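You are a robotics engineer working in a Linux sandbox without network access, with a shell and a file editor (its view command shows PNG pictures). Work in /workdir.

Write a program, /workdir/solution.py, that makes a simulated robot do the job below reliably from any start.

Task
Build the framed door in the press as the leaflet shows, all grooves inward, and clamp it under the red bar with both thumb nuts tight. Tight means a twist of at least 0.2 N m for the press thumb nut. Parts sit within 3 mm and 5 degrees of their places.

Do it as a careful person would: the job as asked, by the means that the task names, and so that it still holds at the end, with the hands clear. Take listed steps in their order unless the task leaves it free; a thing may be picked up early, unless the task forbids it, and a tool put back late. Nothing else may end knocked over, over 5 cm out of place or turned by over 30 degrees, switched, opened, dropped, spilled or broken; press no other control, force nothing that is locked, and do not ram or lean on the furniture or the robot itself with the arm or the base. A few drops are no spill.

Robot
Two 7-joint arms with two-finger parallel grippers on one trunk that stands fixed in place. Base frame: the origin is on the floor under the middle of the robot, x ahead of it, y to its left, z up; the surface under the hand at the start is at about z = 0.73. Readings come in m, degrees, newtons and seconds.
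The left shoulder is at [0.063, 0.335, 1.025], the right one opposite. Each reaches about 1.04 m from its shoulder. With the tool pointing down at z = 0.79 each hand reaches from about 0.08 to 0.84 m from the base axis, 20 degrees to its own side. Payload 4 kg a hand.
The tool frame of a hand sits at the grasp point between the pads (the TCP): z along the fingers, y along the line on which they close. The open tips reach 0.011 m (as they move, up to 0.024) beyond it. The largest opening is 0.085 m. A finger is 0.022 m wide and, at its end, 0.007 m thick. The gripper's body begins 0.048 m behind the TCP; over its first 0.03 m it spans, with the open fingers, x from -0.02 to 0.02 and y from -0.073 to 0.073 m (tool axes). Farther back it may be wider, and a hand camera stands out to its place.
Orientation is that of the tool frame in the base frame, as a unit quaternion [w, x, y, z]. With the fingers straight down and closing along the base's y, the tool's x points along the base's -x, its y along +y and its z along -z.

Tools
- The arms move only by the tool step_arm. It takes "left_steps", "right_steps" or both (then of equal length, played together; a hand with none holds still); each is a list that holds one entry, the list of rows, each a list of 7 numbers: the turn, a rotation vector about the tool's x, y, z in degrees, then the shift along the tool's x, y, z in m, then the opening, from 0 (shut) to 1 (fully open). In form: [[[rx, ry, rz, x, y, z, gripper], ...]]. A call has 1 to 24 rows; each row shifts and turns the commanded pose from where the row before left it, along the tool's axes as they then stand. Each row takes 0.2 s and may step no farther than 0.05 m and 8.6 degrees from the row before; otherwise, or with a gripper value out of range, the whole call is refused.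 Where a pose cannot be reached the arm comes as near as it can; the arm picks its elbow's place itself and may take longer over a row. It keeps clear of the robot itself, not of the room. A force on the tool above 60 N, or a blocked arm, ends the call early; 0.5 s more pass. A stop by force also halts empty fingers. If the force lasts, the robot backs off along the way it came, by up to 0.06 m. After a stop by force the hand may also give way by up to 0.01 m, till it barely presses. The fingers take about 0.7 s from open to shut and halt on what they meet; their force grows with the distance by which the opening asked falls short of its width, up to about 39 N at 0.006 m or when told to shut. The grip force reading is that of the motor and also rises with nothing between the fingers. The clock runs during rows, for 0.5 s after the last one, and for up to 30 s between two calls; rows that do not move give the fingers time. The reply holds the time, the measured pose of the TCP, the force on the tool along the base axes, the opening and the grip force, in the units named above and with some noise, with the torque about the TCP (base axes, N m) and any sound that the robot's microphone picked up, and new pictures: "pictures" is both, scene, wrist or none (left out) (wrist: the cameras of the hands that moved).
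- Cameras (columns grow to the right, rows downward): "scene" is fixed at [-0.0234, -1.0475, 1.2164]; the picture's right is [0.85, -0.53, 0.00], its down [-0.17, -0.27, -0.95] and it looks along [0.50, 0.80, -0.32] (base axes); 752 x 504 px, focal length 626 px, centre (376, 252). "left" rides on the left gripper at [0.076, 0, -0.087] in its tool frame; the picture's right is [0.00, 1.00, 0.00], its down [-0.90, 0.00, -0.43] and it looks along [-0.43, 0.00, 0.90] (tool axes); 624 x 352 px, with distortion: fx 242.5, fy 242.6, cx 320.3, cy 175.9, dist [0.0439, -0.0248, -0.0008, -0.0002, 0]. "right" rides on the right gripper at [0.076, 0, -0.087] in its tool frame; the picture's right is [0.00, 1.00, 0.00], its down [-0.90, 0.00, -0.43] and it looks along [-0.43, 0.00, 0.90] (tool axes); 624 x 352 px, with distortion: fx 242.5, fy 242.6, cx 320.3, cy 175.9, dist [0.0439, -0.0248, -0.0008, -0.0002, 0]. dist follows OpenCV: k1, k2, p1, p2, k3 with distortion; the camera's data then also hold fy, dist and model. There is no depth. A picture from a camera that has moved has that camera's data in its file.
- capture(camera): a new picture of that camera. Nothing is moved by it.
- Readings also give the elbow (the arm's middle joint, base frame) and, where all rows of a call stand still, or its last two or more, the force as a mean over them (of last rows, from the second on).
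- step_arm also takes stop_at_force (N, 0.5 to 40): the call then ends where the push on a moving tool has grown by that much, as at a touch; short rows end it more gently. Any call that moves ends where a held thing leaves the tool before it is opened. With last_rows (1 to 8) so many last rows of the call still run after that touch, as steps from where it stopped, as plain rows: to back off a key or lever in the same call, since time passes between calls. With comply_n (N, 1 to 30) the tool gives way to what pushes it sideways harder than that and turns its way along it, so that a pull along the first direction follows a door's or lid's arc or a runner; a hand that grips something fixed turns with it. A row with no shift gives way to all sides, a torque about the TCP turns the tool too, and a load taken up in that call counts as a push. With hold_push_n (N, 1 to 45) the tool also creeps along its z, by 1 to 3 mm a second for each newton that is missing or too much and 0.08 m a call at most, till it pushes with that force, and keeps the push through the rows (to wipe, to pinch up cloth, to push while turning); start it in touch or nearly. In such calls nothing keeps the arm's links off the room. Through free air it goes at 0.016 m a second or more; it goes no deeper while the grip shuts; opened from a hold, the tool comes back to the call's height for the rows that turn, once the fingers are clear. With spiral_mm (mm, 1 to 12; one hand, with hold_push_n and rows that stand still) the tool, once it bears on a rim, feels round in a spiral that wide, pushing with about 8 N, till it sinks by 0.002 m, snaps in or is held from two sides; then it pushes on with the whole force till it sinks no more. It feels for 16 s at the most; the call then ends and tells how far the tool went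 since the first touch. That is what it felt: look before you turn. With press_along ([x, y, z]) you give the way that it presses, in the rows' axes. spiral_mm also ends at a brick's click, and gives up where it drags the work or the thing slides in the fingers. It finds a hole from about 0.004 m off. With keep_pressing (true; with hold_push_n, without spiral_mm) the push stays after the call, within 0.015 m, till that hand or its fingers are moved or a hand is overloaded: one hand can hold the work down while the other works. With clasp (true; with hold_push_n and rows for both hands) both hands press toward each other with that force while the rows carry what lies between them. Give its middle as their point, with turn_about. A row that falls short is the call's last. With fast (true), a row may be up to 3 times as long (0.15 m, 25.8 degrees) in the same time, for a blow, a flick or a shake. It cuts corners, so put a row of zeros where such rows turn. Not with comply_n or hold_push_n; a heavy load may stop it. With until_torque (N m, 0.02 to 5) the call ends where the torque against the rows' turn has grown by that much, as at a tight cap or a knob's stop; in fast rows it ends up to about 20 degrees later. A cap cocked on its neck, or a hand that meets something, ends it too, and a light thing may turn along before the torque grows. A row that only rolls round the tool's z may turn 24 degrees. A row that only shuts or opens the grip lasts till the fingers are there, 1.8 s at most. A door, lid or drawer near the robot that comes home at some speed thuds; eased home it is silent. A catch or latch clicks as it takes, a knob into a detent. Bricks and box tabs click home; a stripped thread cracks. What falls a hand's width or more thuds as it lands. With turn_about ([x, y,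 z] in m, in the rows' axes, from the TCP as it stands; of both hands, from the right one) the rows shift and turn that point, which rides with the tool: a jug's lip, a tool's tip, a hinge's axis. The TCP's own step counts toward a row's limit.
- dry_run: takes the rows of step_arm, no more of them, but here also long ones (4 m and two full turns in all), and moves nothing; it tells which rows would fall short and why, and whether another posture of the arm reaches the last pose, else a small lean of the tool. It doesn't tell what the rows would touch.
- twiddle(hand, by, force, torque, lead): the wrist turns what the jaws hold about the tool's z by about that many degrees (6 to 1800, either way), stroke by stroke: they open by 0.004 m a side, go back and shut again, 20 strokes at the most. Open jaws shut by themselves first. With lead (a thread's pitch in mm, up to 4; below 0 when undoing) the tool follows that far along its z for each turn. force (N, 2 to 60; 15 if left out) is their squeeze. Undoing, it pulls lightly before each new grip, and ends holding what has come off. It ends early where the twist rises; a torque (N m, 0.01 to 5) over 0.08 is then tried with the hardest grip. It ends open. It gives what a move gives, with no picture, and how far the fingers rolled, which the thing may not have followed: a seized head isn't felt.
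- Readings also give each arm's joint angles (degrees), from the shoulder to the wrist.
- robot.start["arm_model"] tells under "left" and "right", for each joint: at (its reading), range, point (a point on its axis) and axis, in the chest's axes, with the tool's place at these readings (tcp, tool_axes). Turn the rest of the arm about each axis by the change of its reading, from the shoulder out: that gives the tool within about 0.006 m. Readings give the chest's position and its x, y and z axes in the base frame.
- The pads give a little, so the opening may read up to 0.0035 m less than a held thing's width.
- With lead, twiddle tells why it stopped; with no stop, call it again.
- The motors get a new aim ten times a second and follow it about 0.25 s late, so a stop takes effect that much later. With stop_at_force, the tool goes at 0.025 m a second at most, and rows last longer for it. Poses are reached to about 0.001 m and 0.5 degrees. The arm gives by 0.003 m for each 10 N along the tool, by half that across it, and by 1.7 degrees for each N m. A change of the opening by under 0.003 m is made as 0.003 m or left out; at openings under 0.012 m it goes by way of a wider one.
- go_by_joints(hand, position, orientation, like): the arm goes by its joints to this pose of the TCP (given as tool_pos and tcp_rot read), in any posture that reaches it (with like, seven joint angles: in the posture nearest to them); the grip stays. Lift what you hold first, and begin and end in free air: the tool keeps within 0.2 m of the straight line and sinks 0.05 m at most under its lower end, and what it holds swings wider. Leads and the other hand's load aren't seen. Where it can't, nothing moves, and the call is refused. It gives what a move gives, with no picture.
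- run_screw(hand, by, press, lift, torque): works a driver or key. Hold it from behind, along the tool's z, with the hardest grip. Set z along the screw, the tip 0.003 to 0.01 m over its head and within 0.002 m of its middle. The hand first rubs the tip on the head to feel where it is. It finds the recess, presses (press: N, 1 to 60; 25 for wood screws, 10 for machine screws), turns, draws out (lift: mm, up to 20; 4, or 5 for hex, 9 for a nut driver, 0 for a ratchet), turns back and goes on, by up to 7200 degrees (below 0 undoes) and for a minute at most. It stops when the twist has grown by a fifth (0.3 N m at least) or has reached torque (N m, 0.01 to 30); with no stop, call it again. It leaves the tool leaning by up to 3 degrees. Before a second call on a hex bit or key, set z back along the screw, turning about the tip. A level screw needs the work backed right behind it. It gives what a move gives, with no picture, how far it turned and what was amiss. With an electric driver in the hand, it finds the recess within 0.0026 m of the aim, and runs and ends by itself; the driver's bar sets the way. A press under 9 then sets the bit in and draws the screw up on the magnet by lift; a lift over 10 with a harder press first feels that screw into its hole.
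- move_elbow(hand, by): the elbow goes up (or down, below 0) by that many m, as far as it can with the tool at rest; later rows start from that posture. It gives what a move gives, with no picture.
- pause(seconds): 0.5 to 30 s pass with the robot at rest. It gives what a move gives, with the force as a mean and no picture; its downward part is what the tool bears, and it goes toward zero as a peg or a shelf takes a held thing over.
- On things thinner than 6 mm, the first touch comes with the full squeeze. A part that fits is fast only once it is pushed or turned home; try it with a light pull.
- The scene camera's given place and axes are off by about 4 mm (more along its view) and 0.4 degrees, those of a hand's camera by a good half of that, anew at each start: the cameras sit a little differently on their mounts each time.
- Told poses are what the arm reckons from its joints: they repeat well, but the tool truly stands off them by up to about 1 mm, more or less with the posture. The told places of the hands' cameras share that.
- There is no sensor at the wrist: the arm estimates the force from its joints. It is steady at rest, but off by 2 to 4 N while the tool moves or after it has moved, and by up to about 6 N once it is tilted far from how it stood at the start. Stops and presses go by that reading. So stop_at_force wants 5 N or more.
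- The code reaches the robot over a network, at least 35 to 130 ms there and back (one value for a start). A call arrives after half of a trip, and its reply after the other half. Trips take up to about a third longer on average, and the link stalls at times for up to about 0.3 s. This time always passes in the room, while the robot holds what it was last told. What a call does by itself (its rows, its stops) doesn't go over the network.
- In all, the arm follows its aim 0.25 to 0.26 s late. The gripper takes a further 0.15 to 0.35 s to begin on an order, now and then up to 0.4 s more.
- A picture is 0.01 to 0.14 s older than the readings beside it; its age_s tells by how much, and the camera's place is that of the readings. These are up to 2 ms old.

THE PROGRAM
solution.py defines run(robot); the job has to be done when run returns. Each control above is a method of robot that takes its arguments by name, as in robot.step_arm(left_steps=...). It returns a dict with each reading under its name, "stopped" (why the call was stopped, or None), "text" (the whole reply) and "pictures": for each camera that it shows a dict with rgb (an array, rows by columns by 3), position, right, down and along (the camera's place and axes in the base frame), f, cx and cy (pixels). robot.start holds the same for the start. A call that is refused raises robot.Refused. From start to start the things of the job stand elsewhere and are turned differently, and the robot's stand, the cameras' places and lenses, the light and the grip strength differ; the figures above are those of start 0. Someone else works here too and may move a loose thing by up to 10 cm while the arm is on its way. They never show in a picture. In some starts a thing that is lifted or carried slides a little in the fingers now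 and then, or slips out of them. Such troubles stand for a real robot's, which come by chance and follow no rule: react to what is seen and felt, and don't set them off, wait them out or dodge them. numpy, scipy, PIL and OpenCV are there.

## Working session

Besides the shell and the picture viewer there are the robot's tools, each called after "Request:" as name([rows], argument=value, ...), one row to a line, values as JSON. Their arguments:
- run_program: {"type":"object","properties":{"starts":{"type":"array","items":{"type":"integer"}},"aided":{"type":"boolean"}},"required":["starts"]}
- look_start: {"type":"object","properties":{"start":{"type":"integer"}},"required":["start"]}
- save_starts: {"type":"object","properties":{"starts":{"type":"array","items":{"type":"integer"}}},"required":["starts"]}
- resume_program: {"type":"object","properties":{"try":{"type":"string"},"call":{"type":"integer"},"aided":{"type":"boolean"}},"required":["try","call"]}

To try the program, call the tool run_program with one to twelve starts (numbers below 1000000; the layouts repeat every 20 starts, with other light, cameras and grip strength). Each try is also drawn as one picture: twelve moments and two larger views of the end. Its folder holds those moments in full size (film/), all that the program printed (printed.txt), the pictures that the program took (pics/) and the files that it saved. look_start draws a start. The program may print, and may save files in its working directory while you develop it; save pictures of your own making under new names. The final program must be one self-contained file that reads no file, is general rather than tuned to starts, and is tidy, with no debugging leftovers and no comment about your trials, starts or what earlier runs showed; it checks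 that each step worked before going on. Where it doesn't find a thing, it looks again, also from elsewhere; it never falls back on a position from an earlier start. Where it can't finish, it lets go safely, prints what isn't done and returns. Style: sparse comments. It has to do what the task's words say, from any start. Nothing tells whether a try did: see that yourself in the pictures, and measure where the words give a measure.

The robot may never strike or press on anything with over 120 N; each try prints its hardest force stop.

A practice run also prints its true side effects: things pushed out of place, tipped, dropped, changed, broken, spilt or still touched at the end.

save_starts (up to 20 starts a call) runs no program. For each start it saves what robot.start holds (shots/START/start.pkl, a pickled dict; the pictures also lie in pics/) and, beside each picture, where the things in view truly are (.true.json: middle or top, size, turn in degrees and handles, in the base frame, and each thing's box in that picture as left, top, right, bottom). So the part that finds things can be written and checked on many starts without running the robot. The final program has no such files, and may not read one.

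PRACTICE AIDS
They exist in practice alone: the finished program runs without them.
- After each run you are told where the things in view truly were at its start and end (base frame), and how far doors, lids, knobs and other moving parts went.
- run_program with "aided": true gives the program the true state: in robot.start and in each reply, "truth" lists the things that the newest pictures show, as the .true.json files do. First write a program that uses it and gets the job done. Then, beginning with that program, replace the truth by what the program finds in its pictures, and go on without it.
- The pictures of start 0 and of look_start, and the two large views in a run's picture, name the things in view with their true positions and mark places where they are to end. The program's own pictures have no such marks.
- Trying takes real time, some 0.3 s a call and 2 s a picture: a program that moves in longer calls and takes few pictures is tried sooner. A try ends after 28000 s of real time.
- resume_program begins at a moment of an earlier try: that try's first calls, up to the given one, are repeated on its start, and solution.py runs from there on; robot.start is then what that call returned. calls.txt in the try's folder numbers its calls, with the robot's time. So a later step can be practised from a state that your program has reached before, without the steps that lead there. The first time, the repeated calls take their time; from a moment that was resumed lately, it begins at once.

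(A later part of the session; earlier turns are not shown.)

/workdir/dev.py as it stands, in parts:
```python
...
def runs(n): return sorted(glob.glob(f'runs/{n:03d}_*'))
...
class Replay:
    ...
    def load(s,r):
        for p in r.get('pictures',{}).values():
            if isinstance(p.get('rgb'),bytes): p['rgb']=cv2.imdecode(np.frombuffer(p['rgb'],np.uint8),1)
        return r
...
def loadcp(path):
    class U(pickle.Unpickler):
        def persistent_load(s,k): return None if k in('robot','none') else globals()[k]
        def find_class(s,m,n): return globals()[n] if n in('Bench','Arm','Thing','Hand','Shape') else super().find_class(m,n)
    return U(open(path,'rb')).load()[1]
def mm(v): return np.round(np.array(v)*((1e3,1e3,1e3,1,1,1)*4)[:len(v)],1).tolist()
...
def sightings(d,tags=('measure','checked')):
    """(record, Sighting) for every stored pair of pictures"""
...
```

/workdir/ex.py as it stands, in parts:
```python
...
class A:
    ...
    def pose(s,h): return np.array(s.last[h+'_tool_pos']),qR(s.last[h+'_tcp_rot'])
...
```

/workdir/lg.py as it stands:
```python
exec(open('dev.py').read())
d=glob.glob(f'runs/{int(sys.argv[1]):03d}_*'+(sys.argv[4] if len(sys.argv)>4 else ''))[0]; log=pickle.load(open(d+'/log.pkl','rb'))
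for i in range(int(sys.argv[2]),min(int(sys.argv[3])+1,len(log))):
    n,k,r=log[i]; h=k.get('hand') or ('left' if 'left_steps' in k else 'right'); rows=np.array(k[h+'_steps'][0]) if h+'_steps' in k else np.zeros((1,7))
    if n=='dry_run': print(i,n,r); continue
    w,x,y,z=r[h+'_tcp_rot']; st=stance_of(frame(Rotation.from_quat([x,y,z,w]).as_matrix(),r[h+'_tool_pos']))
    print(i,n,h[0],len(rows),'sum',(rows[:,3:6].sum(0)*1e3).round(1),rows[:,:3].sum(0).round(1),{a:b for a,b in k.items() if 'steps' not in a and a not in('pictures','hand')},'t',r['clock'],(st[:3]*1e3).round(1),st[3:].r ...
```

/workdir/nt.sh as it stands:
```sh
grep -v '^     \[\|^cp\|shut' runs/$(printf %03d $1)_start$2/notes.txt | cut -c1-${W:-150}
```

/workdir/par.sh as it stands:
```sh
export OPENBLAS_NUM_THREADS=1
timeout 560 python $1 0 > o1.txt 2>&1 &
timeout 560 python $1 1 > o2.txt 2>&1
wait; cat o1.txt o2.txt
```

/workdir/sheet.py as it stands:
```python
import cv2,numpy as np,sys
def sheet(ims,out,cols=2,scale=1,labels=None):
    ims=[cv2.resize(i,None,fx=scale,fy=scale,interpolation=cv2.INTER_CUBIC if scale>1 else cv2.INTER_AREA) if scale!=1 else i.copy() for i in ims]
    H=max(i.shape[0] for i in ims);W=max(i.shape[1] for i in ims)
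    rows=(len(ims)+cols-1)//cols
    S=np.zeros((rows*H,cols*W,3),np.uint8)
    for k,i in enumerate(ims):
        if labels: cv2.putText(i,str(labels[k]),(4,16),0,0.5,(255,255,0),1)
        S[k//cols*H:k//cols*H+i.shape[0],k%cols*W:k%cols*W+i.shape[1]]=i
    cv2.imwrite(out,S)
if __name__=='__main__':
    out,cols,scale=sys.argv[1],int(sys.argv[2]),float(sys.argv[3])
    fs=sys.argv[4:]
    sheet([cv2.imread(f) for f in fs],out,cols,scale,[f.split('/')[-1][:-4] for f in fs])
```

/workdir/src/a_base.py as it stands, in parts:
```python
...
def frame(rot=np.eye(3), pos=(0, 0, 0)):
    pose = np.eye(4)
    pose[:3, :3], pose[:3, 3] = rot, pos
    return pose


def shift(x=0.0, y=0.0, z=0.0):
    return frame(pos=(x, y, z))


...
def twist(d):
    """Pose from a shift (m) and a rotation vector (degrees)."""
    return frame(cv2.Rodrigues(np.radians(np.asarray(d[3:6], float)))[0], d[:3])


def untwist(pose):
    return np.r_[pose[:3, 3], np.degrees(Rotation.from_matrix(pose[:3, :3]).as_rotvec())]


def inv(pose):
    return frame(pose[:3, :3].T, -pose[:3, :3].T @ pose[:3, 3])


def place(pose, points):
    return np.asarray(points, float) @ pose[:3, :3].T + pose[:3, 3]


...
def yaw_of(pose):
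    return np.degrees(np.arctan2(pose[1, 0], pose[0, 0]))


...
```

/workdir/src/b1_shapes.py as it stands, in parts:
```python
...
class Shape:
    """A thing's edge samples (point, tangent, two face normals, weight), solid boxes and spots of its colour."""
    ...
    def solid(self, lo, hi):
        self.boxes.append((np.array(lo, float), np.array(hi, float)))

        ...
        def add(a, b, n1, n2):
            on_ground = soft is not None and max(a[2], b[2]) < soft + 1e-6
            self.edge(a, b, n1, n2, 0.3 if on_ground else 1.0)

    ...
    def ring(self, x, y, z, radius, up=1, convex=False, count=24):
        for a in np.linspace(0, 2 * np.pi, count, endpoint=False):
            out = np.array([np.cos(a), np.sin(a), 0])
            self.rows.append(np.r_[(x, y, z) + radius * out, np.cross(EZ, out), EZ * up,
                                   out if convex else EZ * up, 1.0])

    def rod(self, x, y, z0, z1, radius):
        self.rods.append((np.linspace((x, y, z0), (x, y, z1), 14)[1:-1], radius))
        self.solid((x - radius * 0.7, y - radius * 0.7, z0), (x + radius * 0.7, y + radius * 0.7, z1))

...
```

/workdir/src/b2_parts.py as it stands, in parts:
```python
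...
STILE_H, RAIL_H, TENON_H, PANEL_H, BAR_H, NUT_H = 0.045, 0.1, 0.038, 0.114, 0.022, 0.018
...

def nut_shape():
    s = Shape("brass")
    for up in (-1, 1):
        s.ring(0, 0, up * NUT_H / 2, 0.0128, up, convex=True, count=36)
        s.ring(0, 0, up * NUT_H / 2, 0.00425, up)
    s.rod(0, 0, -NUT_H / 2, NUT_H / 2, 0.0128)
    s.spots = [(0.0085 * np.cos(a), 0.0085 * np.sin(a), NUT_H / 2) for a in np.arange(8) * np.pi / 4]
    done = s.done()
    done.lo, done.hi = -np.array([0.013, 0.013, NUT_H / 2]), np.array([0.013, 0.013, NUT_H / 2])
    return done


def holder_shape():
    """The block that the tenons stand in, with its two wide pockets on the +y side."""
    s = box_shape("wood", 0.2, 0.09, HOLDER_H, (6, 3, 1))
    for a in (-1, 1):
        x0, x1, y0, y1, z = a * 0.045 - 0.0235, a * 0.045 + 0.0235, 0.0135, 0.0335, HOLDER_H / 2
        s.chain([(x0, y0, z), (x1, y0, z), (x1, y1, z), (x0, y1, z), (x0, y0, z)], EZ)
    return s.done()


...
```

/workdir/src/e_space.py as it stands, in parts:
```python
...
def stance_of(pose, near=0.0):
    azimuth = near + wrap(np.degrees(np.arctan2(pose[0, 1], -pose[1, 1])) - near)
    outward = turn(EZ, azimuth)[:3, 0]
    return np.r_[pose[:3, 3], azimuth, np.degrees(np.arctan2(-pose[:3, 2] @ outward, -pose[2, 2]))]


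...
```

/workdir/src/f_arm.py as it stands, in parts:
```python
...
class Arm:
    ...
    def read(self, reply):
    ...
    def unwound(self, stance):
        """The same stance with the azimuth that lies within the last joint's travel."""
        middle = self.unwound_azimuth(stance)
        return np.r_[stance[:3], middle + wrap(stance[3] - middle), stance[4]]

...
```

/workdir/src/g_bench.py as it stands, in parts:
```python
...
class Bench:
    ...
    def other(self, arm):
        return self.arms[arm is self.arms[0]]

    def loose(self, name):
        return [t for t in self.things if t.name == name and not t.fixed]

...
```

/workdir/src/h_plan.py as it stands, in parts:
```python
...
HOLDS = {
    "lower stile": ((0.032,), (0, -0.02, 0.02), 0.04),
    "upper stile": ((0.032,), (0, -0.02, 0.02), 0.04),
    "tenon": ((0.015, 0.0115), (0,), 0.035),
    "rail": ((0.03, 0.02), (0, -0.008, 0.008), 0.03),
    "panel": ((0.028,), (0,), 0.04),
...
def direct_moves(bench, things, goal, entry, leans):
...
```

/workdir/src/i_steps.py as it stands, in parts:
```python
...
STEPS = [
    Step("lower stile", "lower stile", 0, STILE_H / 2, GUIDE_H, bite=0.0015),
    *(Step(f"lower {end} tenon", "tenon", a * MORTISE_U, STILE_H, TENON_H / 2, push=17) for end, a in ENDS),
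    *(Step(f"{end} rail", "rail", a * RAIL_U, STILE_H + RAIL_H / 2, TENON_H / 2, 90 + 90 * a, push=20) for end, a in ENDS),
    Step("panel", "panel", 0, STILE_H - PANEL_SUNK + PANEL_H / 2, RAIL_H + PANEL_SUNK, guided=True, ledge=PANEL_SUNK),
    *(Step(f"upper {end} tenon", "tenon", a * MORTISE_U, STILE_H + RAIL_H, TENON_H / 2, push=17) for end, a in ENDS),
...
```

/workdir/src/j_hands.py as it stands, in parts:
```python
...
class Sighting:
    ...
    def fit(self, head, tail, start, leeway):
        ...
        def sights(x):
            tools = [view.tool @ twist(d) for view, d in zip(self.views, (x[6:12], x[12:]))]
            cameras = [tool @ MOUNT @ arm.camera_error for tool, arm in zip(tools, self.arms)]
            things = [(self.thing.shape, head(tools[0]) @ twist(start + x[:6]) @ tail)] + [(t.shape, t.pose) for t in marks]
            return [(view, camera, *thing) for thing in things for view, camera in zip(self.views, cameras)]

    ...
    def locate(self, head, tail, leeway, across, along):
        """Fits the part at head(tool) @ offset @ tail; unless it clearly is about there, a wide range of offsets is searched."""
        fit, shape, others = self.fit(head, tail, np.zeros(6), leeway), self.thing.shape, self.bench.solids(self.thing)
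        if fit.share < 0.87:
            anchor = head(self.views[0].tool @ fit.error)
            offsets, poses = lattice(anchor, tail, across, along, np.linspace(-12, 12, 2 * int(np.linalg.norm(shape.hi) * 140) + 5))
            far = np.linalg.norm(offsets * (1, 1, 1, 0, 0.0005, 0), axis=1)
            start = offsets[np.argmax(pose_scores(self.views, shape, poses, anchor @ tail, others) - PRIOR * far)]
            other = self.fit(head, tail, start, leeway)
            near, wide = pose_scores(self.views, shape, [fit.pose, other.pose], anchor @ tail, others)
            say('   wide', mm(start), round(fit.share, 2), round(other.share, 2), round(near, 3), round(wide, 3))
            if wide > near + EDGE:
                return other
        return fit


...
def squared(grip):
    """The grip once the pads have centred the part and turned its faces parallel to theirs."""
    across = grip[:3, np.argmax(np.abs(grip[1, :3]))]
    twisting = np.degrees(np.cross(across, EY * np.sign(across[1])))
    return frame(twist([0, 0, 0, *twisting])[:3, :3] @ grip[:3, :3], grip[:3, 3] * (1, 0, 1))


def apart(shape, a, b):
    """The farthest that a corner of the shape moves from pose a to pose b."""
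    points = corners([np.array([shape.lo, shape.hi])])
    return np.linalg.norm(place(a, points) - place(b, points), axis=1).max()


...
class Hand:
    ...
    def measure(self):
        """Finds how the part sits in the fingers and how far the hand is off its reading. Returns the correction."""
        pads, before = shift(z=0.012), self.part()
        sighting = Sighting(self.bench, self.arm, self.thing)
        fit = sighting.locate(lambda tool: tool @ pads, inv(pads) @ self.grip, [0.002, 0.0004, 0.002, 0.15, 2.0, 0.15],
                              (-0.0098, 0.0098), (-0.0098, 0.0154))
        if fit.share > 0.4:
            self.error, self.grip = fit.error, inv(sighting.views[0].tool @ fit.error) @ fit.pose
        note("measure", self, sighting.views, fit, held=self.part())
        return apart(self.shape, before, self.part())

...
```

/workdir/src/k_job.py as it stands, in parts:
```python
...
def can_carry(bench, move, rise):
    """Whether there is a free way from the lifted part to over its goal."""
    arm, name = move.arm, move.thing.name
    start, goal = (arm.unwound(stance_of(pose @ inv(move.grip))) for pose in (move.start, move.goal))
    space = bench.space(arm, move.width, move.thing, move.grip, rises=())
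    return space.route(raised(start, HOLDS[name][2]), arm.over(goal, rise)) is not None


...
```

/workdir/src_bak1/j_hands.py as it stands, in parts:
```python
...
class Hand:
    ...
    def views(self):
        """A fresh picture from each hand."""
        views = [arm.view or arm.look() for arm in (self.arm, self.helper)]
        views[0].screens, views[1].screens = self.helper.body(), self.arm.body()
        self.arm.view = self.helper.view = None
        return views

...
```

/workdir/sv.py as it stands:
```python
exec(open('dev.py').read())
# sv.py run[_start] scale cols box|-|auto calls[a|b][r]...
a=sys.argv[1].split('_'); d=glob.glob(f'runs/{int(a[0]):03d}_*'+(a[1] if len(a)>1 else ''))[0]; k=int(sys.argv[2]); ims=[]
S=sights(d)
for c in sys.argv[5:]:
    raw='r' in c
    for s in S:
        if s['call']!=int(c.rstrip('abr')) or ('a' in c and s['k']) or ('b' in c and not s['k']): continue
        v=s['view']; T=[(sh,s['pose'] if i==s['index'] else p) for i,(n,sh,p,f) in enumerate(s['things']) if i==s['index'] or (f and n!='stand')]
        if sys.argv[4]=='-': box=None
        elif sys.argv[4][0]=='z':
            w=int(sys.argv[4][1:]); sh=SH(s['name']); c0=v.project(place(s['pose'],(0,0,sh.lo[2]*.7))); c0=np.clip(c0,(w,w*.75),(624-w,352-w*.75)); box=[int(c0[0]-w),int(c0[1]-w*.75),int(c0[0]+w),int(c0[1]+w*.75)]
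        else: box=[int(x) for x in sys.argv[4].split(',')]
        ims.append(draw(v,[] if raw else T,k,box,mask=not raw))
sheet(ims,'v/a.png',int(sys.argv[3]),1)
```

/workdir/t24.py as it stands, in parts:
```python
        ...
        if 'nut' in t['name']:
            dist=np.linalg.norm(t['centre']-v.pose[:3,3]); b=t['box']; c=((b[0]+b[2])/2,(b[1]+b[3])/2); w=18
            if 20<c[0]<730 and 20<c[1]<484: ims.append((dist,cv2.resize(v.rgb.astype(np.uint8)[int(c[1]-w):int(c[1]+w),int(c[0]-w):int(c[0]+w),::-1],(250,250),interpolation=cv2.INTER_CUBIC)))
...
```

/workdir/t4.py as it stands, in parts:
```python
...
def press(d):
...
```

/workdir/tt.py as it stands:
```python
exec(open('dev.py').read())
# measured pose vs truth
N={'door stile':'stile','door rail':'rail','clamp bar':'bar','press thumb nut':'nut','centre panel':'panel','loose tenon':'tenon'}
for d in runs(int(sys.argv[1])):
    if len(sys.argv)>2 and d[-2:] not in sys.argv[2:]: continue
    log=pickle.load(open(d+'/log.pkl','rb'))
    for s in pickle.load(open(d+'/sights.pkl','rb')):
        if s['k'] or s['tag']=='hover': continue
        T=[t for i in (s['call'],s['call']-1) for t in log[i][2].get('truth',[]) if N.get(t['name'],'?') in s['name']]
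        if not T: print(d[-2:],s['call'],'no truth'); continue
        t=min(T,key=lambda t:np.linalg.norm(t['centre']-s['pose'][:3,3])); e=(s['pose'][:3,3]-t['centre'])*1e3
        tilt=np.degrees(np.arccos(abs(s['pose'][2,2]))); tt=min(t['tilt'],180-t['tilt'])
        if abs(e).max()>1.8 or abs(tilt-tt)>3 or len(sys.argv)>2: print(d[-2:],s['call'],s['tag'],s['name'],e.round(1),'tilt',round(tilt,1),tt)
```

View /workdir/v/a.png

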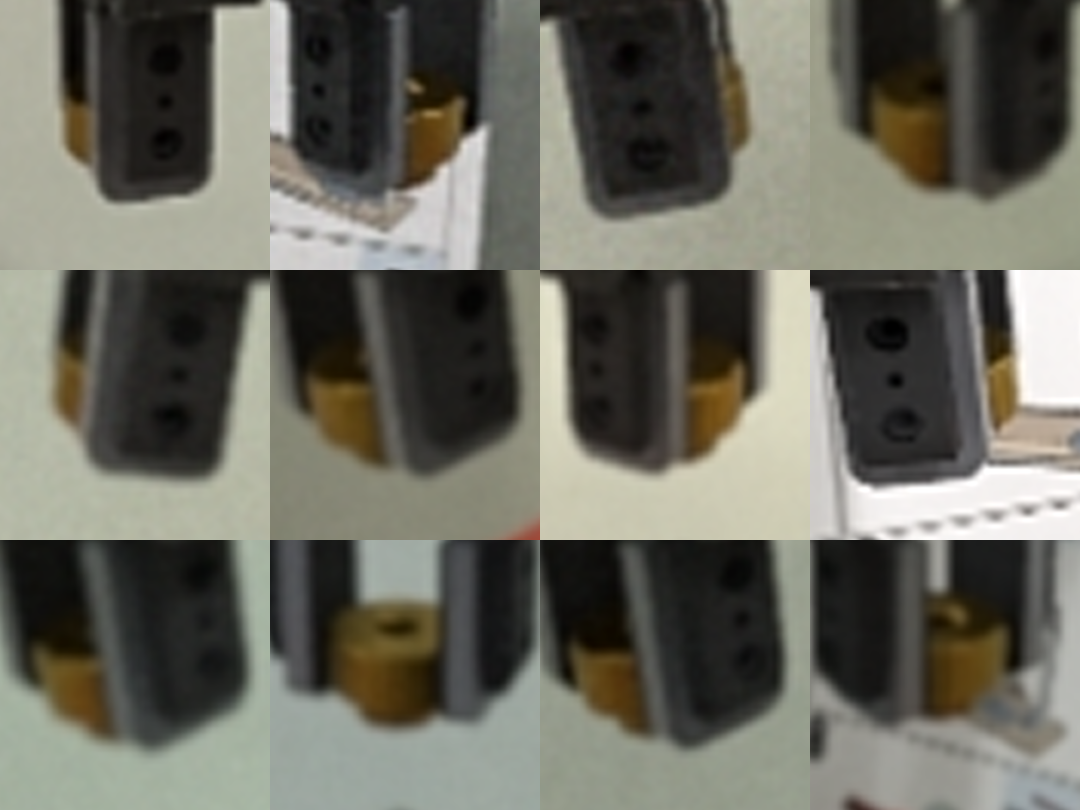

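```bash
cd /workdir && sed -i "s/b=t\['box'\]; c=((b\[0\]+b\[2\])\/2,(b\[1\]+b\[3\])\/2)/c=v.project(np.array(t['centre']))/" t24.py && python t24.py
```

```text
[np.float64(0.76), np.float64(0.77), np.float64(0.79), np.float64(0.83)]
head 0.01 [3819 4443]
head 0.011 [3934 4436]
head 0.012 [3871 4394]
head 0.013 [3747 4383]
head 0.014 [3567 4362]
collar 0.006 [3771 4272]
collar 0.007 [3842 4354]
collar 0.008 [3871 4394]
collar 0.009 [3787 4443]
collar 0.01 [3825 4490]
hole 0.004 [3760 4394]
hole 0.00425 [3871 4394]
hole 0.0045 [3849 4394]
hole 0.00475 [3687 4394]
rad 0.0124 [3613 4438]
rad 0.0128 [3871 4394]
rad 0.013 [3854 4386]
rad 0.0132 [3806 4384]
```

View /workdir/v/a.png

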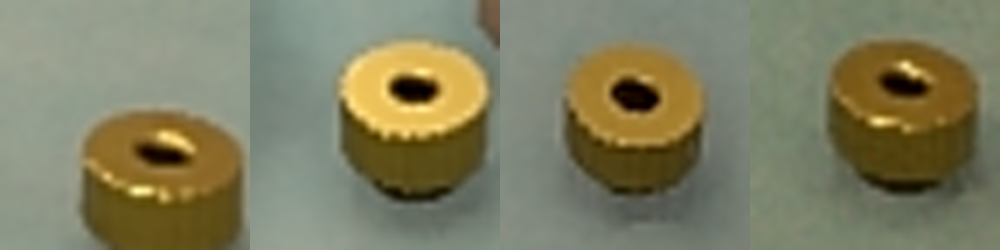

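```bash
cd /workdir && bash nt.sh 21 51 | sed -n '/== right rail/,$p' | cut -c1-130; python lg.py 21 140 208 51 | grep -v dry_run | grep -B3 "left the tool" | cut -c1-230; python - <<'E'
import pickle
log=pickle.load(open('/workdir/runs/021_start51/log.pkl','rb')); last=None
for i,(n,k,r) in enumerate(log):
    x=[(t['centre'],t['yaw'],t['tilt']) for t in r.get('truth',[]) if t['name']=='door rail' and t['centre'][1]>0]
    if x and x!=last and i>140: print(i,x); last=x
E
echo; bash nt.sh 21 52 | cut -c1-200 | head -30
```

```text
== right rail right [-90.   3.]
141 hover rail r d[-0.9 0.5 -0.5 0 0 -0.5] 162/166
   wide [0.0, 0.0, 1.4, 0.0, 0.0, 0.0] 0.76 0.76 0.389 0.389
151 measure rail r 56/64 140/194 v[-0.2 0.4 0.9 0.1 0 -0.1]
154 lower rail r off[0 0.2 0.3 0.1 0.1 -0.1] gap17.9 F[0 0 6.0] 
   wide [0.0, 0.0, -0.3, 0.0, 0.0, 0.0] 0.77 0.77 0.367 0.367
158 checked rail r 38/53 198/252 v[0 0.1 0.4 -0.3 0 0]
== left rail left [450.  11.]
164 hover rail l d[0.9 -0.5 0 0 0 0.1] 161/166
TROUBLE 168 the rail slipped out of the fingers
197 survey missing []
== left rail left [450.  11.]
199 hover rail l d[0.5 -0.4 0 0 0 -0.2] 160/166
TROUBLE 205 the rail slipped out of the fingers
165 step_arm l 1 sum [ 0.5 -0.3  9.2] [ 0.  -0.2 -0.1] {} t 291.2 [652.9 296.2 871.7] [81.37 10.82] [-0.2, -0.2, -2.2] [-0.01, -0.01, -0.01] 0.0292  
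166 step_arm l 7 sum [ 7.   0.  35.4] [ 0. -0. -0.] {'stop_at_force': 10} t 293.2 [652.7 296.5 835. ] [81.53 10.82] [-2.5, 0.2, -1.0] [0.03, -0.49, 0.07] 0.0292  
167 step_arm l 1 sum [0. 0. 0.] [0. 0. 0.] {} t 294.4 [652.6 296.5 835.1] [81.53 10.82] [-2.7, 0.2, -0.7] [0.05, -0.45, 0.08] 0.0179  
168 step_arm l 4 sum [ -5.7   0.2 -29.1] [ 0.   0.1 -0. ] {} t 295.8 [653.3 296.6 864.6] [81.53 10.82] [-0.7, -0.4, -2.8] [0.11, -0.11, -0.05] 0.0 stopped in row 4 (left hand): the held thing left the tool; the commanded pose is n
--
201 step_arm l 6 sum [ 6.9 -0.  35.3] [ 0.  0. -0.] {'stop_at_force': 10} t 363.5 [653.5 296.9 835. ] [81.11 11.16] [-1.7, 0.4, -1.3] [0.0, -0.23, 0.02] 0.0288  
202 step_arm l 1 sum [0. 0. 0.] [0. 0. 0.] {} t 364.9 [654.3 297.4 835.3] [81.12 11.07] [-1.8, 0.2, -1.4] [0.05, -0.27, -0.04] 0.0179  
203 step_arm l 4 sum [ -5.8   0.1 -29. ] [-0.  -0.1 -0. ] {} t 366.2 [653.4 297.  865.1] [81.12 11.07] [-1.5, 0.2, -2.4] [-0.05, -0.15, -0.04] 0.0179  
205 step_arm l 22 sum [-364.4  -64.2    2.4] [-1.9 -0.  -8.6] {} t 368.9 [598.6 112.4 936.9] [99.37 12.45] [-1.6, 1.0, -2.8] [-0.07, -0.37, 0.0] 0.0 stopped in row 8 (left hand): the held thing left the tool; the commanded pose is
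141 [([0.491, 0.189, 0.78], 67.0, 0), ([0.654, 0.302, 0.78], -98.0, 0)]
145 [([0.492, 0.189, 0.81], 67.0, 0), ([0.654, 0.302, 0.78], -98.0, 0)]
146 [([0.492, 0.189, 0.809], 67.0, 0), ([0.654, 0.302, 0.78], -98.0, 0)]
147 [([0.654, 0.302, 0.78], -98.0, 0)]
167 [([0.654, 0.302, 0.78], -98.0, 1)]
168 [([0.655, 0.302, 0.78], -98.0, 0)]
202 [([0.655, 0.302, 0.78], -99.0, 0)]
203 [([0.654, 0.302, 0.81], -99.0, 0)]
205 [([0.619, 0.266, 0.765], 90.0, 105)]

   unwind right [-168.  -18. -116.   74.  -17.   97.  140.] [-27.  10.   3.  76.  -1.  94. 120.] None
29 survey missing ['upper stile']
56 survey missing []
== lower stile left [270.   3.]
   unwind right [-169.  -18. -117.   75.  -16.   97.  139.] [-27.  10.   3.  76.  -1.  93. 120.] None
62 hover lower stile l d[0.3 0.4 0.1 0 0 0] 185/185
   wide [0.0, 0.0, 15.4, 0.0, -5.7, 0.0] 0.44 0.76 0.14 0.342
73 measure lower stile l 91/96 210/300 v[0.1 -0.1 8.2 0 3.4 0]
76 measure lower stile l 102/102 297/303 v[-0.5 0 3.4 0.1 1.7 0]
79 measure lower stile l 104/104 295/302 v[-0.1 0 0.2 0.1 0 0]
82 lower lower stile l off[-0.6 -0.1 17.5 -0.3 0.1 -0.1] gap18.0 F[0 -2.0 -1.0] 
84 measure lower stile l 103/103 276/282 v[0 0 -0.2 0 0 -0.1]
88 checked lower stile l 189/189 295/308 v[0 -0.3 0.5 0 0.1 0]
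TROUBLE 88 no hand can bring the lower right tenon
   unwind left [-78.  32. -90.  75.  33. 103.  86.] [-26.  10.   4.  76.  -1.  94. 120.] None
   unwind right [-168.  -18. -115.   75.  -16.   96.  139.] [-27.  10.   2.  76.  -0.  94. 120.] None
121 survey missing []
== lower right tenon right [90. 11.]
126 hover tenon r d[-0.6 1.1 0 0 0 -2.6] 83/105
   wide [0.0, 0.0, 1.4, 0.0, 0.0, 0.0] 0.87 0.87 0.304 0.305
137 measure tenon r 46/48 84/102 v[-0.2 0 1.4 0.1 -0.4 -0.1]
140 lower tenon r off[-0.2 0.2 11.8 0 -0.4 0] gap8.0 F[-2.0 1.0 1.0] row 7 
145 seat tenon r off[-0.3 0.5 9.2 0.2 0 0.1] gap8.0 F[0 1.0 0] 
   wide [0.0, 0.0, 0.6, 0.0, 0.0, 0.0] 0.82 0.82 0.263 0.263
149 checked tenon r 87/107 87/106 v[-0.1 0 9.6 -0.8 0.8 0.1]
pressed right [9.6, 0.7]
   wide [0.0, 0.0, -0.7, 0.0, 0.0, 0.0] 0.82 0.82 0.227 0.227
161 checked tenon r 74/97 77/88 v[0 -0.1 0 -1.1 -0.6 0.5]
TROUBLE 161 no hand can bring the lower left tenon
191 survey missing []
```

```bash
cd /workdir && cat > t25.py <<'E'
exec(open('dev.py').read())
d='runs/021_start'+sys.argv[1]; b=loadcp(d+f'/cp_{sys.argv[2]}.pkl')[0]; st=STEPS[int(sys.argv[2])]
for t in b.things: print(t.name,t.fixed,t.pose[:3,3].round(3),round(yaw_of(t.pose)),end=' | ')
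goal=b.press.pose@st.home
for m in itertools.islice(direct_moves(b,b.loose(st.name),goal,st.entry,st.leans),4):
    print('\n',m.arm.name,round(m.cost,2),m.start[:3,3].round(3),[m.arm.unwound(stance_of(t)).round(2) for _,t in m.ends],can_carry(b,m,st.entry+.012))
print(b.arms[0].shoulder,b.arms[1].shoulder,b.z)
E
python t25.py 52 1; python t25.py 52 3; python - <<'E'
import pickle
log=pickle.load(open('/workdir/runs/021_start52/log.pkl','rb')); last=None
for i,(n,k,r) in enumerate(log[:90]):
    x=[(t['centre'],t['yaw'],t['tilt']) for t in r.get('truth',[]) if t['name']=='door stile' and t['tilt']<90]
    if x and x!=last and i>60: print(i,x,r['left_tool_pos']); last=x
E
```

```text
press True [ 0.484 -0.179  0.747] 90 | leaflet False [0.554 0.215 0.732] -90 | holder False [0.438 0.156 0.738] -90 | bar False [ 0.367 -0.167  0.74 ] 92 | lower stile True [ 0.484 -0.179  0.769] -90 | upper stile False [ 0.303 -0.388  0.752] 97 | panel False [ 0.499 -0.573  0.791] 77 | rail False [0.3   0.191 0.779] 77 | rail False [0.299 0.191 0.779] 77 | tenon False [0.414 0.13  0.755] 90 | tenon False [0.414 0.13  0.754] 90 | tenon False [0.414 0.078 0.755] 90 | tenon False [0.414 0.078 0.755] 90 | nut False [ 0.589 -0.415  0.738] 0 | nut False [ 0.589 -0.415  0.738] 0 | stand True [ 0.499 -0.573  0.741] 77 | [0.06   0.3354 1.0248] [ 0.06   -0.3354  1.0248] 0.7287312779414105
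press True [ 0.484 -0.179  0.747] 90 | lower stile True [ 0.484 -0.179  0.769] -90 | tenon True [ 0.484 -0.306  0.792] -90 | leaflet False [0.554 0.215 0.732] -90 | holder False [0.438 0.155 0.738] -90 | bar False [ 0.367 -0.167  0.74 ] 92 | upper stile False [ 0.303 -0.388  0.752] 97 | panel False [ 0.499 -0.573  0.791] 77 | rail False [0.3   0.192 0.779] 76 | rail False [0.3   0.192 0.779] 76 | tenon True [ 0.483 -0.052  0.792] 90 | tenon False [0.414 0.13  0.755] 90 | tenon False [0.414 0.13  0.755] 90 | nut False [ 0.589 -0.415  0.738] 0 | nut False [ 0.589 -0.415  0.738] 0 | stand True [ 0.499 -0.573  0.741] 77 | [0.06   0.3354 1.0248] [ 0.06   -0.3354  1.0248] 0.7287312779414105
61 [([0.303, -0.009, 0.752], -86.0, 0)] [0.3077, 0.013, 0.9197]
65 [([0.303, -0.009, 0.753], -86.0, 0)] [0.3027, -0.0075, 0.7673]
66 [([0.303, -0.009, 0.765], -85.0, 0)] [0.3032, -0.0069, 0.807]
68 [([0.347, -0.112, 0.864], 128.0, 6)] [0.3455, -0.1095, 0.9052]
69 [([0.484, -0.179, 0.793], 90.0, 1)] [0.4837, -0.1804, 0.8345]Traceback (most recent call last):
  File "<stdin>", line 5, in <module>
KeyError: 'left_tool_pos'
```

```bash
cd /workdir && cat > ts.py <<'E'
exec(open('dev.py').read())
# slides in the fingers, from the truth
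import re
N={'door stile':'stile','door rail':'rail','clamp bar':'bar','press thumb nut':'nut','centre panel':'panel','loose tenon':'tenon'}
for d in [x for n in sys.argv[1:] for x in runs(int(n))]:
    log=pickle.load(open(d+'/log.pkl','rb')); cnt=0
    for l in open(d+'/notes.txt'):
        m=re.match(r'(\d+) shut (.*) ([lr]) gap',l)
        if not m: continue
        i0=int(m[1]); h={'l':'left','r':'right'}[m[3]]; rel0=None; cnt+=1; tilt0=None
        for i in range(i0,min(i0+40,len(log))):
            n,k,r=log[i]
            if h+'_tool_pos' not in r: continue
            if i>i0 and (k.get('stop_at_force')==10 or n=='twiddle' or (h+'_steps' in k and k[h+'_steps'][0][-1][6]>0)): break
            w,x,y,z=r[h+'_tcp_rot']; T=frame(Rotation.from_quat([x,y,z,w]).as_matrix(),r[h+'_tool_pos'])
            C=[(place(inv(T),t['centre']),t) for t in r.get('truth',[]) if N.get(t['name'],'?') in m[2]]
            out='left the tool' in (r['stopped'] or '')
            if not C:
                if out: print(d[-10:],cnt,m[2],i,'OUT unseen'); break
                continue
            rel,t=min(C,key=lambda c:np.linalg.norm(c[0]))
            if rel0 is None: rel0=rel; z0=T[2,3]; t0=r['clock']
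            if np.linalg.norm(rel-rel0)>.0025 and (np.linalg.norm(rel-rel0)<.05 or out):
                print(d[-10:],cnt,m[2],i,'OUT' if out else 'slide',mm(rel-rel0),'tilt',t['tilt'],'rise',round(T[2,3]-z0,3),'t',round(r['clock']-t0,1),t['centre']); rel0=rel
            if out: break
E
python ts.py 17 20 21
```

```text
17_start22 1 lower stile 21 slide [0.1, 0.5, 4.5] tilt 6 rise 0.099 t 7.2 [0.399, -0.002, 0.848]
17_start22 6 panel 162 slide [-0.2, 0.1, 3.9] tilt 0 rise 0.269 t 7.0 [0.518, -0.146, 1.058]
17_start22 9 upper stile 241 slide [-0.6, 0.3, 3.1] tilt 177 rise 0.19 t 7.0 [0.483, -0.03, 0.94]
17_start22 10 bar 258 slide [0.1, -1.2, 2.5] tilt 0 rise 0.322 t 6.8 [0.438, -0.042, 1.06]
20_start41 8 tenon 271 slide [-2.0, 1.3, 0.9] tilt 0 rise 0.165 t 16.1 [0.533, -0.053, 0.919]
20_start43 1 lower stile 40 slide [-0.4, -2.4, 0.7] tilt 2 rise 0.099 t 7.5 [0.338, 0.034, 0.851]
20_start43 6 panel 175 slide [0.8, -2.8, -0.4] tilt 0 rise 0.183 t 10.0 [0.483, -0.03, 0.976]
20_start44 1 lower stile 39 slide [-1.8, -0.3, 5.0] tilt 16 rise 0.131 t 7.7 [0.623, -0.069, 0.879]
20_start44 5 rail 155 slide [0.1, -0.8, 4.6] tilt 1 rise 0.09 t 12.2 [0.633, 0.046, 0.865]
20_start44 8 tenon 241 OUT [103.0, -38.9, 114.3] tilt 91 rise 0.102 t 5.5 [0.66, 0.287, 0.742]
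21_start47 2 tenon 71 slide [0.3, 1.9, 2.4] tilt 1 rise 0.061 t 21.2 [0.584, -0.258, 0.814]
21_start47 6 panel 189 slide [0.3, 0.0, 3.9] tilt 1 rise 0.191 t 7.6 [0.481, -0.242, 0.98]
21_start48 5 rail 169 slide [2.8, -0.1, 7.1] tilt 3 rise 0.107 t 9.6 [0.533, -0.004, 0.879]
21_start48 7 tenon 225 slide [0.1, -0.4, 3.7] tilt 1 rise 0.187 t 7.3 [0.523, -0.241, 0.938]
21_start48 9 upper stile 309 slide [-0.1, 0.3, 2.5] tilt 180 rise 0.207 t 9.9 [0.533, -0.13, 0.957]
21_start48 10 bar 333 slide [-0.8, -0.4, 2.8] tilt 0 rise 0.321 t 7.1 [0.495, -0.156, 1.059]
21_start51 1 lower stile 34 slide [0.6, 0.6, 5.7] tilt 0 rise 0.04 t 1.6 [0.445, -0.022, 0.787]
21_start51 5 rail 168 OUT [5.5, 0.3, 29.0] tilt 0 rise 0.03 t 1.4 [0.655, 0.302, 0.78]
21_start51 6 rail 205 OUT [166.6, 45.6, 82.4] tilt 105 rise 0.102 t 4.0 [0.619, 0.266, 0.765]
21_start52 1 lower stile 66 slide [0.8, -0.6, 27.7] tilt 0 rise 0.04 t 1.6 [0.303, -0.009, 0.765]
21_start56 4 rail 151 slide [2.3, -0.2, 5.2] tilt 3 rise 0.131 t 7.7 [0.46, -0.056, 0.905]
21_start56 6 panel 198 slide [1.9, 1.2, 3.1] tilt 0 rise 0.267 t 7.1 [0.503, -0.154, 1.057]
21_start56 10 bar 343 slide [0.0, 2.4, 6.0] tilt 3 rise 0.266 t 7.5 [0.441, -0.011, 1.001]
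```

```bash
cd /workdir && cat > tr.py <<'E'
import pickle,sys,glob
a=sys.argv[1].split('_'); log=pickle.load(open(glob.glob(f'/workdir/runs/{int(a[0]):03d}_*{a[1]}')[0]+'/log.pkl','rb')); seen=set()
for i,(n,k,r) in enumerate(log):
    for t in r.get('truth',[]):
        key=str((t['centre'],t['yaw'],t['tilt']))
        if sys.argv[2] in t['name'] and key not in seen:
            seen.add(key)
            if int(sys.argv[3])<=i<=int(sys.argv[4]): print(i,n[:4],key)
E
python tr.py 21_47 nut 395 460; echo; bash nt.sh 21 48 | grep -B4 -A3 TROUBLE;  python tr.py 21_48 nut 380 425; bash nt.sh 21 53 | grep -B3 -A3 TROUBLE; python tr.py 21_53 nut 1 440 | grep "0.739"; bash nt.sh 21 55 | grep -B7 -A1 "TROUBLE" | head -12; python sv.py 21_55 1 2 - 332
```

```text
395 step ([0.583, 0.048, 1.011], 2.0, 1)
397 step ([0.585, 0.042, 1.005], 1.0, 10)
398 step ([0.585, 0.042, 1.006], 1.0, 10)
400 step ([0.586, 0.043, 1.001], 1.0, 9)
401 step ([0.586, 0.044, 0.995], 1.0, 9)
402 step ([0.585, 0.043, 0.985], 2.0, 7)
403 dry_ ([0.586, 0.043, 0.985], 2.0, 7)
404 step ([0.585, 0.043, 0.986], 2.0, 7)
405 twid ([0.586, 0.036, 0.974], 0.0, 79)
406 step ([0.589, 0.035, 0.973], 16.0, 88)
407 twid ([0.592, 0.024, 0.973], -1.0, 90)
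408 step ([0.666, 0.029, 0.75], 101.0, 109)

   wide [0.0, 0.0, -0.0, 0.0, 0.0, 0.0] 0.82 0.82 0.451 0.451
377 checked nut r 81/99 82/101 v[0.2 1.3 0.5 0.1 -0.3 0]
== left nut left [250.   0.]
382 hover nut l d[-0.1 -0.3 0.1 0 0 0] 83/99
TROUBLE 386 the fingers missed the nut
415 survey missing []
== left nut left [250.   0.]
   unwind right [-57.  13. -36.  75.   8.  94. 112.] [-26.  10.   4.  76.  -1.  94. 120.] None
383 step ([0.336, -0.166, 0.739], 14.0, 0)
424 step ([0.335, -0.166, 0.739], 15.0, 0)
425 step ([0.335, -0.166, 0.769], 15.0, 0)
397 lower nut r off[0.8 0.2 -0.1 -0.2 0 -0.2] gap25.6 F[0 0 2.0] row 16
== left nut left [450.   0.]
404 hover nut l d[0 0 0 0 0 0] 0/99
TROUBLE 404 the nut has moved
433 survey missing []
== left nut left [270.  -0.]
436 hover nut l d[0.1 0.3 0.1 0 0 0] 82/99
361 step ([0.733, -0.387, 0.739], -59.0, 0)
397 step ([0.412, -0.01, 0.739], 122.0, 0)
403 step ([0.441, -0.091, 0.739], 120.0, 0)
439 step ([0.44, -0.091, 0.739], 118.0, 1)
== upper stile left [270.   3.]
311 hover upper stile l d[0 -0.1 -0.1 0 0 0] 72/72
322 measure upper stile l 24/25 127/131 v[-1.0 0 0.8 0.1 0 -0.1]
325 lower upper stile l off[-0.7 0.3 10.3 -0.2 0.1 0] gap18.0 F[0 -1.0 1.0] 
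327 measure upper stile l 27/27 123/124 v[0 0 0.4 0.1 -0.1 0]
328 lower upper stile l off[-0.1 -0.1 0 0 0 0] gap18.0 F[-1.0 1.0 7.0] 
332 checked upper stile l 67/70 138/148 v[4.1 0.3 0.1 -0.4 -0.2 0]
TROUBLE 332 the upper stile is not in its place
363 survey missing ['upper stile']
390 survey missing ['upper stile']
417 survey missing ['upper stile']
TROUBLE 417 no upper stile is to be seen
```

View /workdir/v/a.png

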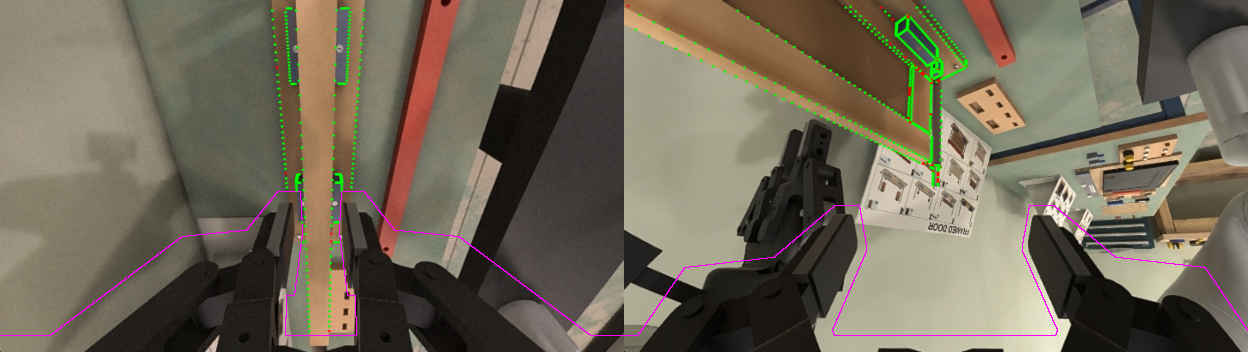

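```bash
cd /workdir && cat > t26.py <<'E'
exec(open('dev.py').read())
pp=pickle.load(open('/workdir/press.pkl','rb'))
for d in runs(21)+runs(20):
    b=loadcp(d+'/cp_0.pkl')[0]; L=int(d.split('start')[1])%20
    import re
    pr=[l.split('[')[1].split(',')[1].strip(' ]\n')+l[8] for l in open(d+'/notes.txt') if l.startswith('pressed')]
    print(d[-2:],'z',round((b.z-.73)*1e3,1),*[f"{a.name[0]} off{mm(a.offset)} cam{mm(untwist(a.camera_error))[:3]}" for a in b.arms],*pr)
E
python t26.py; grep -h "checked\|pressed" runs/021_start{45,53,56}/notes.txt | grep "tenon\|pressed\|panel" | cut -c1-90 | awk 'NR<60' | grep -v "v\[[^ ]* [^ ]* -\?0[. ]" | head -50
```

```text
45 z 0.8 l off[-0.0, 0.0, 0.7] cam[2.8, 1.0, 4.3] r off[0.0, -0.1, 1.2] cam[-0.8, -1.4, 0.6] -0.7l -0.9l
46 z -1.8 l off[0.1, 0.3, -1.1] cam[0.5, -0.2, -5.8] r off[0.0, -0.2, -0.8] cam[1.2, -0.0, 3.5] -0.1l -0.2r -0.2l
47 z -1.2 l off[-0.8, 0.2, 0.6] cam[-1.7, -1.5, -3.0] r off[0.6, -0.3, 0.4] cam[0.6, 1.1, 4.1] 0.3r 0.3l -0.6r -0.7r -0.1l
48 z -1.1 l off[0.1, -0.2, -0.8] cam[-1.4, -1.2, 4.2] r off[-0.0, 0.1, 0.0] cam[0.2, -1.6, -6.1] 0.2r 0.2l -0.3r -0.6l
49 z -1.4 l off[0.0, -0.3, -1.0] cam[-1.9, 2.1, -0.1] r off[-0.0, 0.3, -0.5] cam[0.6, -0.4, -0.3] 0.4r 0.6r -0.4r -0.5l
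50 z -0.2 l off[0.2, -0.5, 1.0] cam[1.1, -2.6, -1.3] r off[-0.2, 0.5, 0.2] cam[0.5, -1.6, -1.5] -0.2r 0.4l -0.6r -0.5l
51 z -1.3 l off[0.2, 0.1, -0.2] cam[0.2, -0.0, -2.7] r off[-0.1, -0.1, -0.5] cam[-0.5, -1.7, 2.3] 0.3r 0.2r
52 z -1.3 l off[0.1, 0.2, -0.6] cam[-0.1, 1.0, -1.8] r off[-0.1, -0.3, -0.1] cam[1.2, -0.8, -1.9] 0.7r 0.7r
53 z 0.5 l off[-0.2, 0.3, 0.9] cam[-1.1, -1.2, 0.7] r off[0.2, -0.3, 0.7] cam[-0.2, -0.4, -2.8] -0.0r 0.4l -0.6r -0.5r -0.1l
54 z -0.0 l off[0.3, 0.2, 0.9] cam[2.1, -1.0, 2.5] r off[-0.4, -0.3, 0.6] cam[1.8, -1.0, 2.6] 0.1r 0.2l -0.2r -0.6l
55 z -0.2 l off[0.3, 0.3, 0.4] cam[1.3, -1.1, -0.8] r off[-0.4, -0.3, 0.5] cam[0.5, -0.4, 2.6] -0.3l 0.2r -0.7r -0.9l
56 z -0.5 l off[-0.2, 0.4, 0.3] cam[1.9, 0.8, 1.5] r off[0.2, -0.3, 0.6] cam[-1.8, 2.8, 1.2] 0.1l -0.1l -0.3l -0.3l -0.3l
40 z -0.1 l off[-0.2, 0.1, 0.1] cam[1.4, -0.7, -1.0] r off[0.1, -0.0, 0.5] cam[-2.4, 0.0, 2.6] 0.0r 0.3r 0.4r -0.4r -0.5l
41 z -0.3 l off[-0.3, 0.8, 0.8] cam[0.4, 0.1, 1.8] r off[0.3, -0.7, 0.3] cam[2.2, 1.9, -1.2] -0.2l 0.3r
43 z -0.1 l off[-0.6, -0.0, 0.5] cam[-0.4, 0.7, 3.4] r off[0.5, 0.1, 0.1] cam[-0.6, 0.5, 3.2]
44 z 0.1 l off[-0.0, 0.4, 0.7] cam[2.3, -1.0, 2.5] r off[-0.1, -0.4, 0.8] cam[1.2, 0.8, -0.2]
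259 checked tenon l 88/111 89/120 v[-0.2 -0.1 12.5 -0.4 -0.7 -0.1]
pressed left [12.5, -0.7]
273 checked tenon l 62/97 81/99 v[0.2 -0.2 1.1 1.6 2.5 1.3]
pressed left [1.1, -0.9]
283 checked tenon l 60/97 79/99 v[0.2 -0.1 1.0 1.5 3.0 1.5]
79 checked tenon r 93/111 87/100 v[0.1 -0.2 12.4 -1.8 -0.9 -0.2]
pressed right [12.5, -0.0]
121 checked tenon l 101/111 85/100 v[-0.2 -0.1 12.3 -0.6 0.2 -0.1]
pressed left [12.3, 0.4]
238 checked tenon r 40/45 83/98 v[-0.1 0.1 9.4 0.2 -0.3 0]
pressed right [9.4, -0.6]
252 checked tenon r 86/99 58/88 v[-0.2 0.4 2.1 -0.9 0.9 0.2]
pressed right [2.1, -0.5]
290 checked tenon l 98/107 83/98 v[0.3 0.4 9.9 -0.3 0.8 0.1]
pressed left [9.9, -0.1]
84 checked tenon l 86/111 94/110 v[-0.7 -0.1 12.1 1.3 -1.1 0]
pressed left [12.1, 0.1]
128 checked tenon l 101/107 83/106 v[0.3 0 9.4 -0.5 -0.2 -0.1]
pressed left [9.4, -0.1]
244 checked tenon l 88/111 84/117 v[-0.8 0.2 11.9 0 -1.1 0.1]
pressed left [11.9, -0.3]
285 checked tenon l 59/68 74/114 v[0.6 -0.1 9.4 0 -0.3 0.4]
pressed left [9.4, -0.3]
297 checked tenon l 57/103 70/109 v[0.2 0.2 7.4 -0.4 -2.7 -0.5]
pressed left [7.5, -0.3]
```

```bash
cd /workdir
python - <<'E'
def sub(f,a,b):
    s=open(f).read(); assert s.count(a)==1,(f,a,s.count(a)); open(f,'w').write(s.replace(a,b))
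f='src/b2_parts.py'
s=open(f).read()
i=s.index('def nut_shape'); j=s.index('def holder_shape')
s=s[:i]+'''def nut_shape():
    """A knurled head on a narrow collar."""
    s, top, neck = Shape("brass"), NUT_H / 2, NUT_H / 2 - 0.0113
    for z0, z1, radius in ((neck, top, 0.0129), (-top, neck, 0.0075)):
        s.rod(0, 0, z0, z1, radius)
        s.ring(0, 0, z0, radius, -1, convex=True, count=36)
    s.ring(0, 0, top, 0.0129, convex=True, count=36)
    for up, (x, y) in ((1, (0.0122, 0.0055)), (-1, (0.0055, 0.0122))):
        s.ring(0, 0, up * top, 0.0043, up)
        s.solid((-x, -y, neck), (x, y, top))
    s.spots = [(0.0085 * np.cos(a), 0.0085 * np.sin(a), 0.004) for a in np.arange(8) * np.pi / 4]
    done = s.done()
    done.lo, done.hi = -np.array([0.013, 0.013, top]), np.array([0.013, 0.013, top])
    return done


'''+s[j:]
open(f,'w').write(s)
sub('src/b1_shapes.py','np.linspace((x, y, z0), (x, y, z1), 14)[1:-1]','np.linspace((x, y, z0), (x, y, z1), min(int((z1 - z0) / 0.0012), 14))[1:-1]')
f='src/j_hands.py'
sub(f,'np.linspace(-12, 12, 2 * int(np.linalg.norm(shape.hi) * 140) + 5)','np.linspace(-18, 18, 2 * int(np.linalg.norm(shape.hi) * 200) + 7)')
sub(f,'if wide > near + EDGE:','if wide > near + EDGE and other.share > fit.share:')
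sub(f,'[0.002, 0.0004, 0.002, 0.15, 2.0, 0.15],\n                              (-0.0098, 0.0098), (-0.0098, 0.0154))','[0.0012, 0.0004, 0.003, 0.15, 2.0, 0.15],\n                              (-0.007, 0.007), (-0.0056, HOLDS[self.thing.name][0][0]))')
E
cat > t19.py <<'E'
exec(open('dev.py').read())
# in-hand search on stored sights with made-up slides (only the first measure of each carry)
pads=shift(z=.012); L=[0.0012, 0.0004, 0.003, 0.15, 2.0, 0.15]
FLAT,PRIOR,EDGE=map(float,os.environ.get('P','1,2,.05').split(','))
rng=np.random.default_rng(0); R={}; names=os.environ.get('N','tenon').split(',')
for d in runs(int(os.environ.get('R',21)))[int(sys.argv[1])::2]:
  S=[r for r in pickle.load(open(d+'/sights.pkl','rb')) if not r['k']]
  first={b['call']:a for a,b in zip(S,S[1:]) if a['tag']=='hover' and b['tag']=='measure'}
  for a,s in sightings(d,('measure',)):
    if a['name'] not in names or a['call'] not in first: continue
    grip=squared(first[a['call']]['grip']) if a['name']=='nut' else a['grip']; D=HOLDS[a['name']][0][0]
    f=s.fit(lambda t:t@pads,inv(pads)@grip,np.zeros(6),L); true=f.pose; grip=inv(s.views[0].tool@f.error)@true
    out=[]; t=time.time(); down=-s.views[0].tool[2,:3]
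    for k in range(5):
        z=[0,.003,.005,.007,.6*D][k]; dd=np.r_[-z*down+(rng.uniform(-.2,.2)*z,0,0),0,rng.uniform(-1,1)*min(z*1200,14),0]; dd[1]=0
        g=pads@twist(dd)@inv(pads)@grip
        f2=s.locate(lambda t:t@pads,inv(pads)@g,L,(-0.007, 0.007), (-0.0056, D)); foot=(0,0,s.thing.shape.lo[2])
        out.append(round(1e3*(apart(s.thing.shape,f2.pose,true) if s.thing.shape.hi[0]>.05 else np.linalg.norm(place(f2.pose,foot)-place(true,foot))),1))
    R.setdefault(a['name'],[]).append(out+[f.share])
    if max(out)>2 and 'V' in os.environ: print(d[-2:],a['call'],a['name'],round(f.share,2),f.seen[:2],*out)
for n,r in R.items(): r=np.array(r); print(n,len(r),(r[:,:5]>2.5).sum(0),(r[:,:5]>1.2).sum(0),'share',np.percentile(r[:,5],[0,25,50,75]).round(2))
E
N=nut V=1 bash par.sh t19.py
```

```text
45 361 nut 0.79 [54 41] 0.0 2.2 3.3 3.7 3.6
nut 7 [0 0 1 1 1] [0 1 1 1 1] share [0.69 0.71 0.77 0.78]
48 432 nut 0.74 [56 52] 0.1 0.1 0.0 0.3 2.8
54 408 nut 0.78 [53 47] 0.3 3.0 1.1 3.4 3.2
nut 10 [0 1 0 1 2] [0 1 0 1 2] share [0.74 0.78 0.81 0.85]
```

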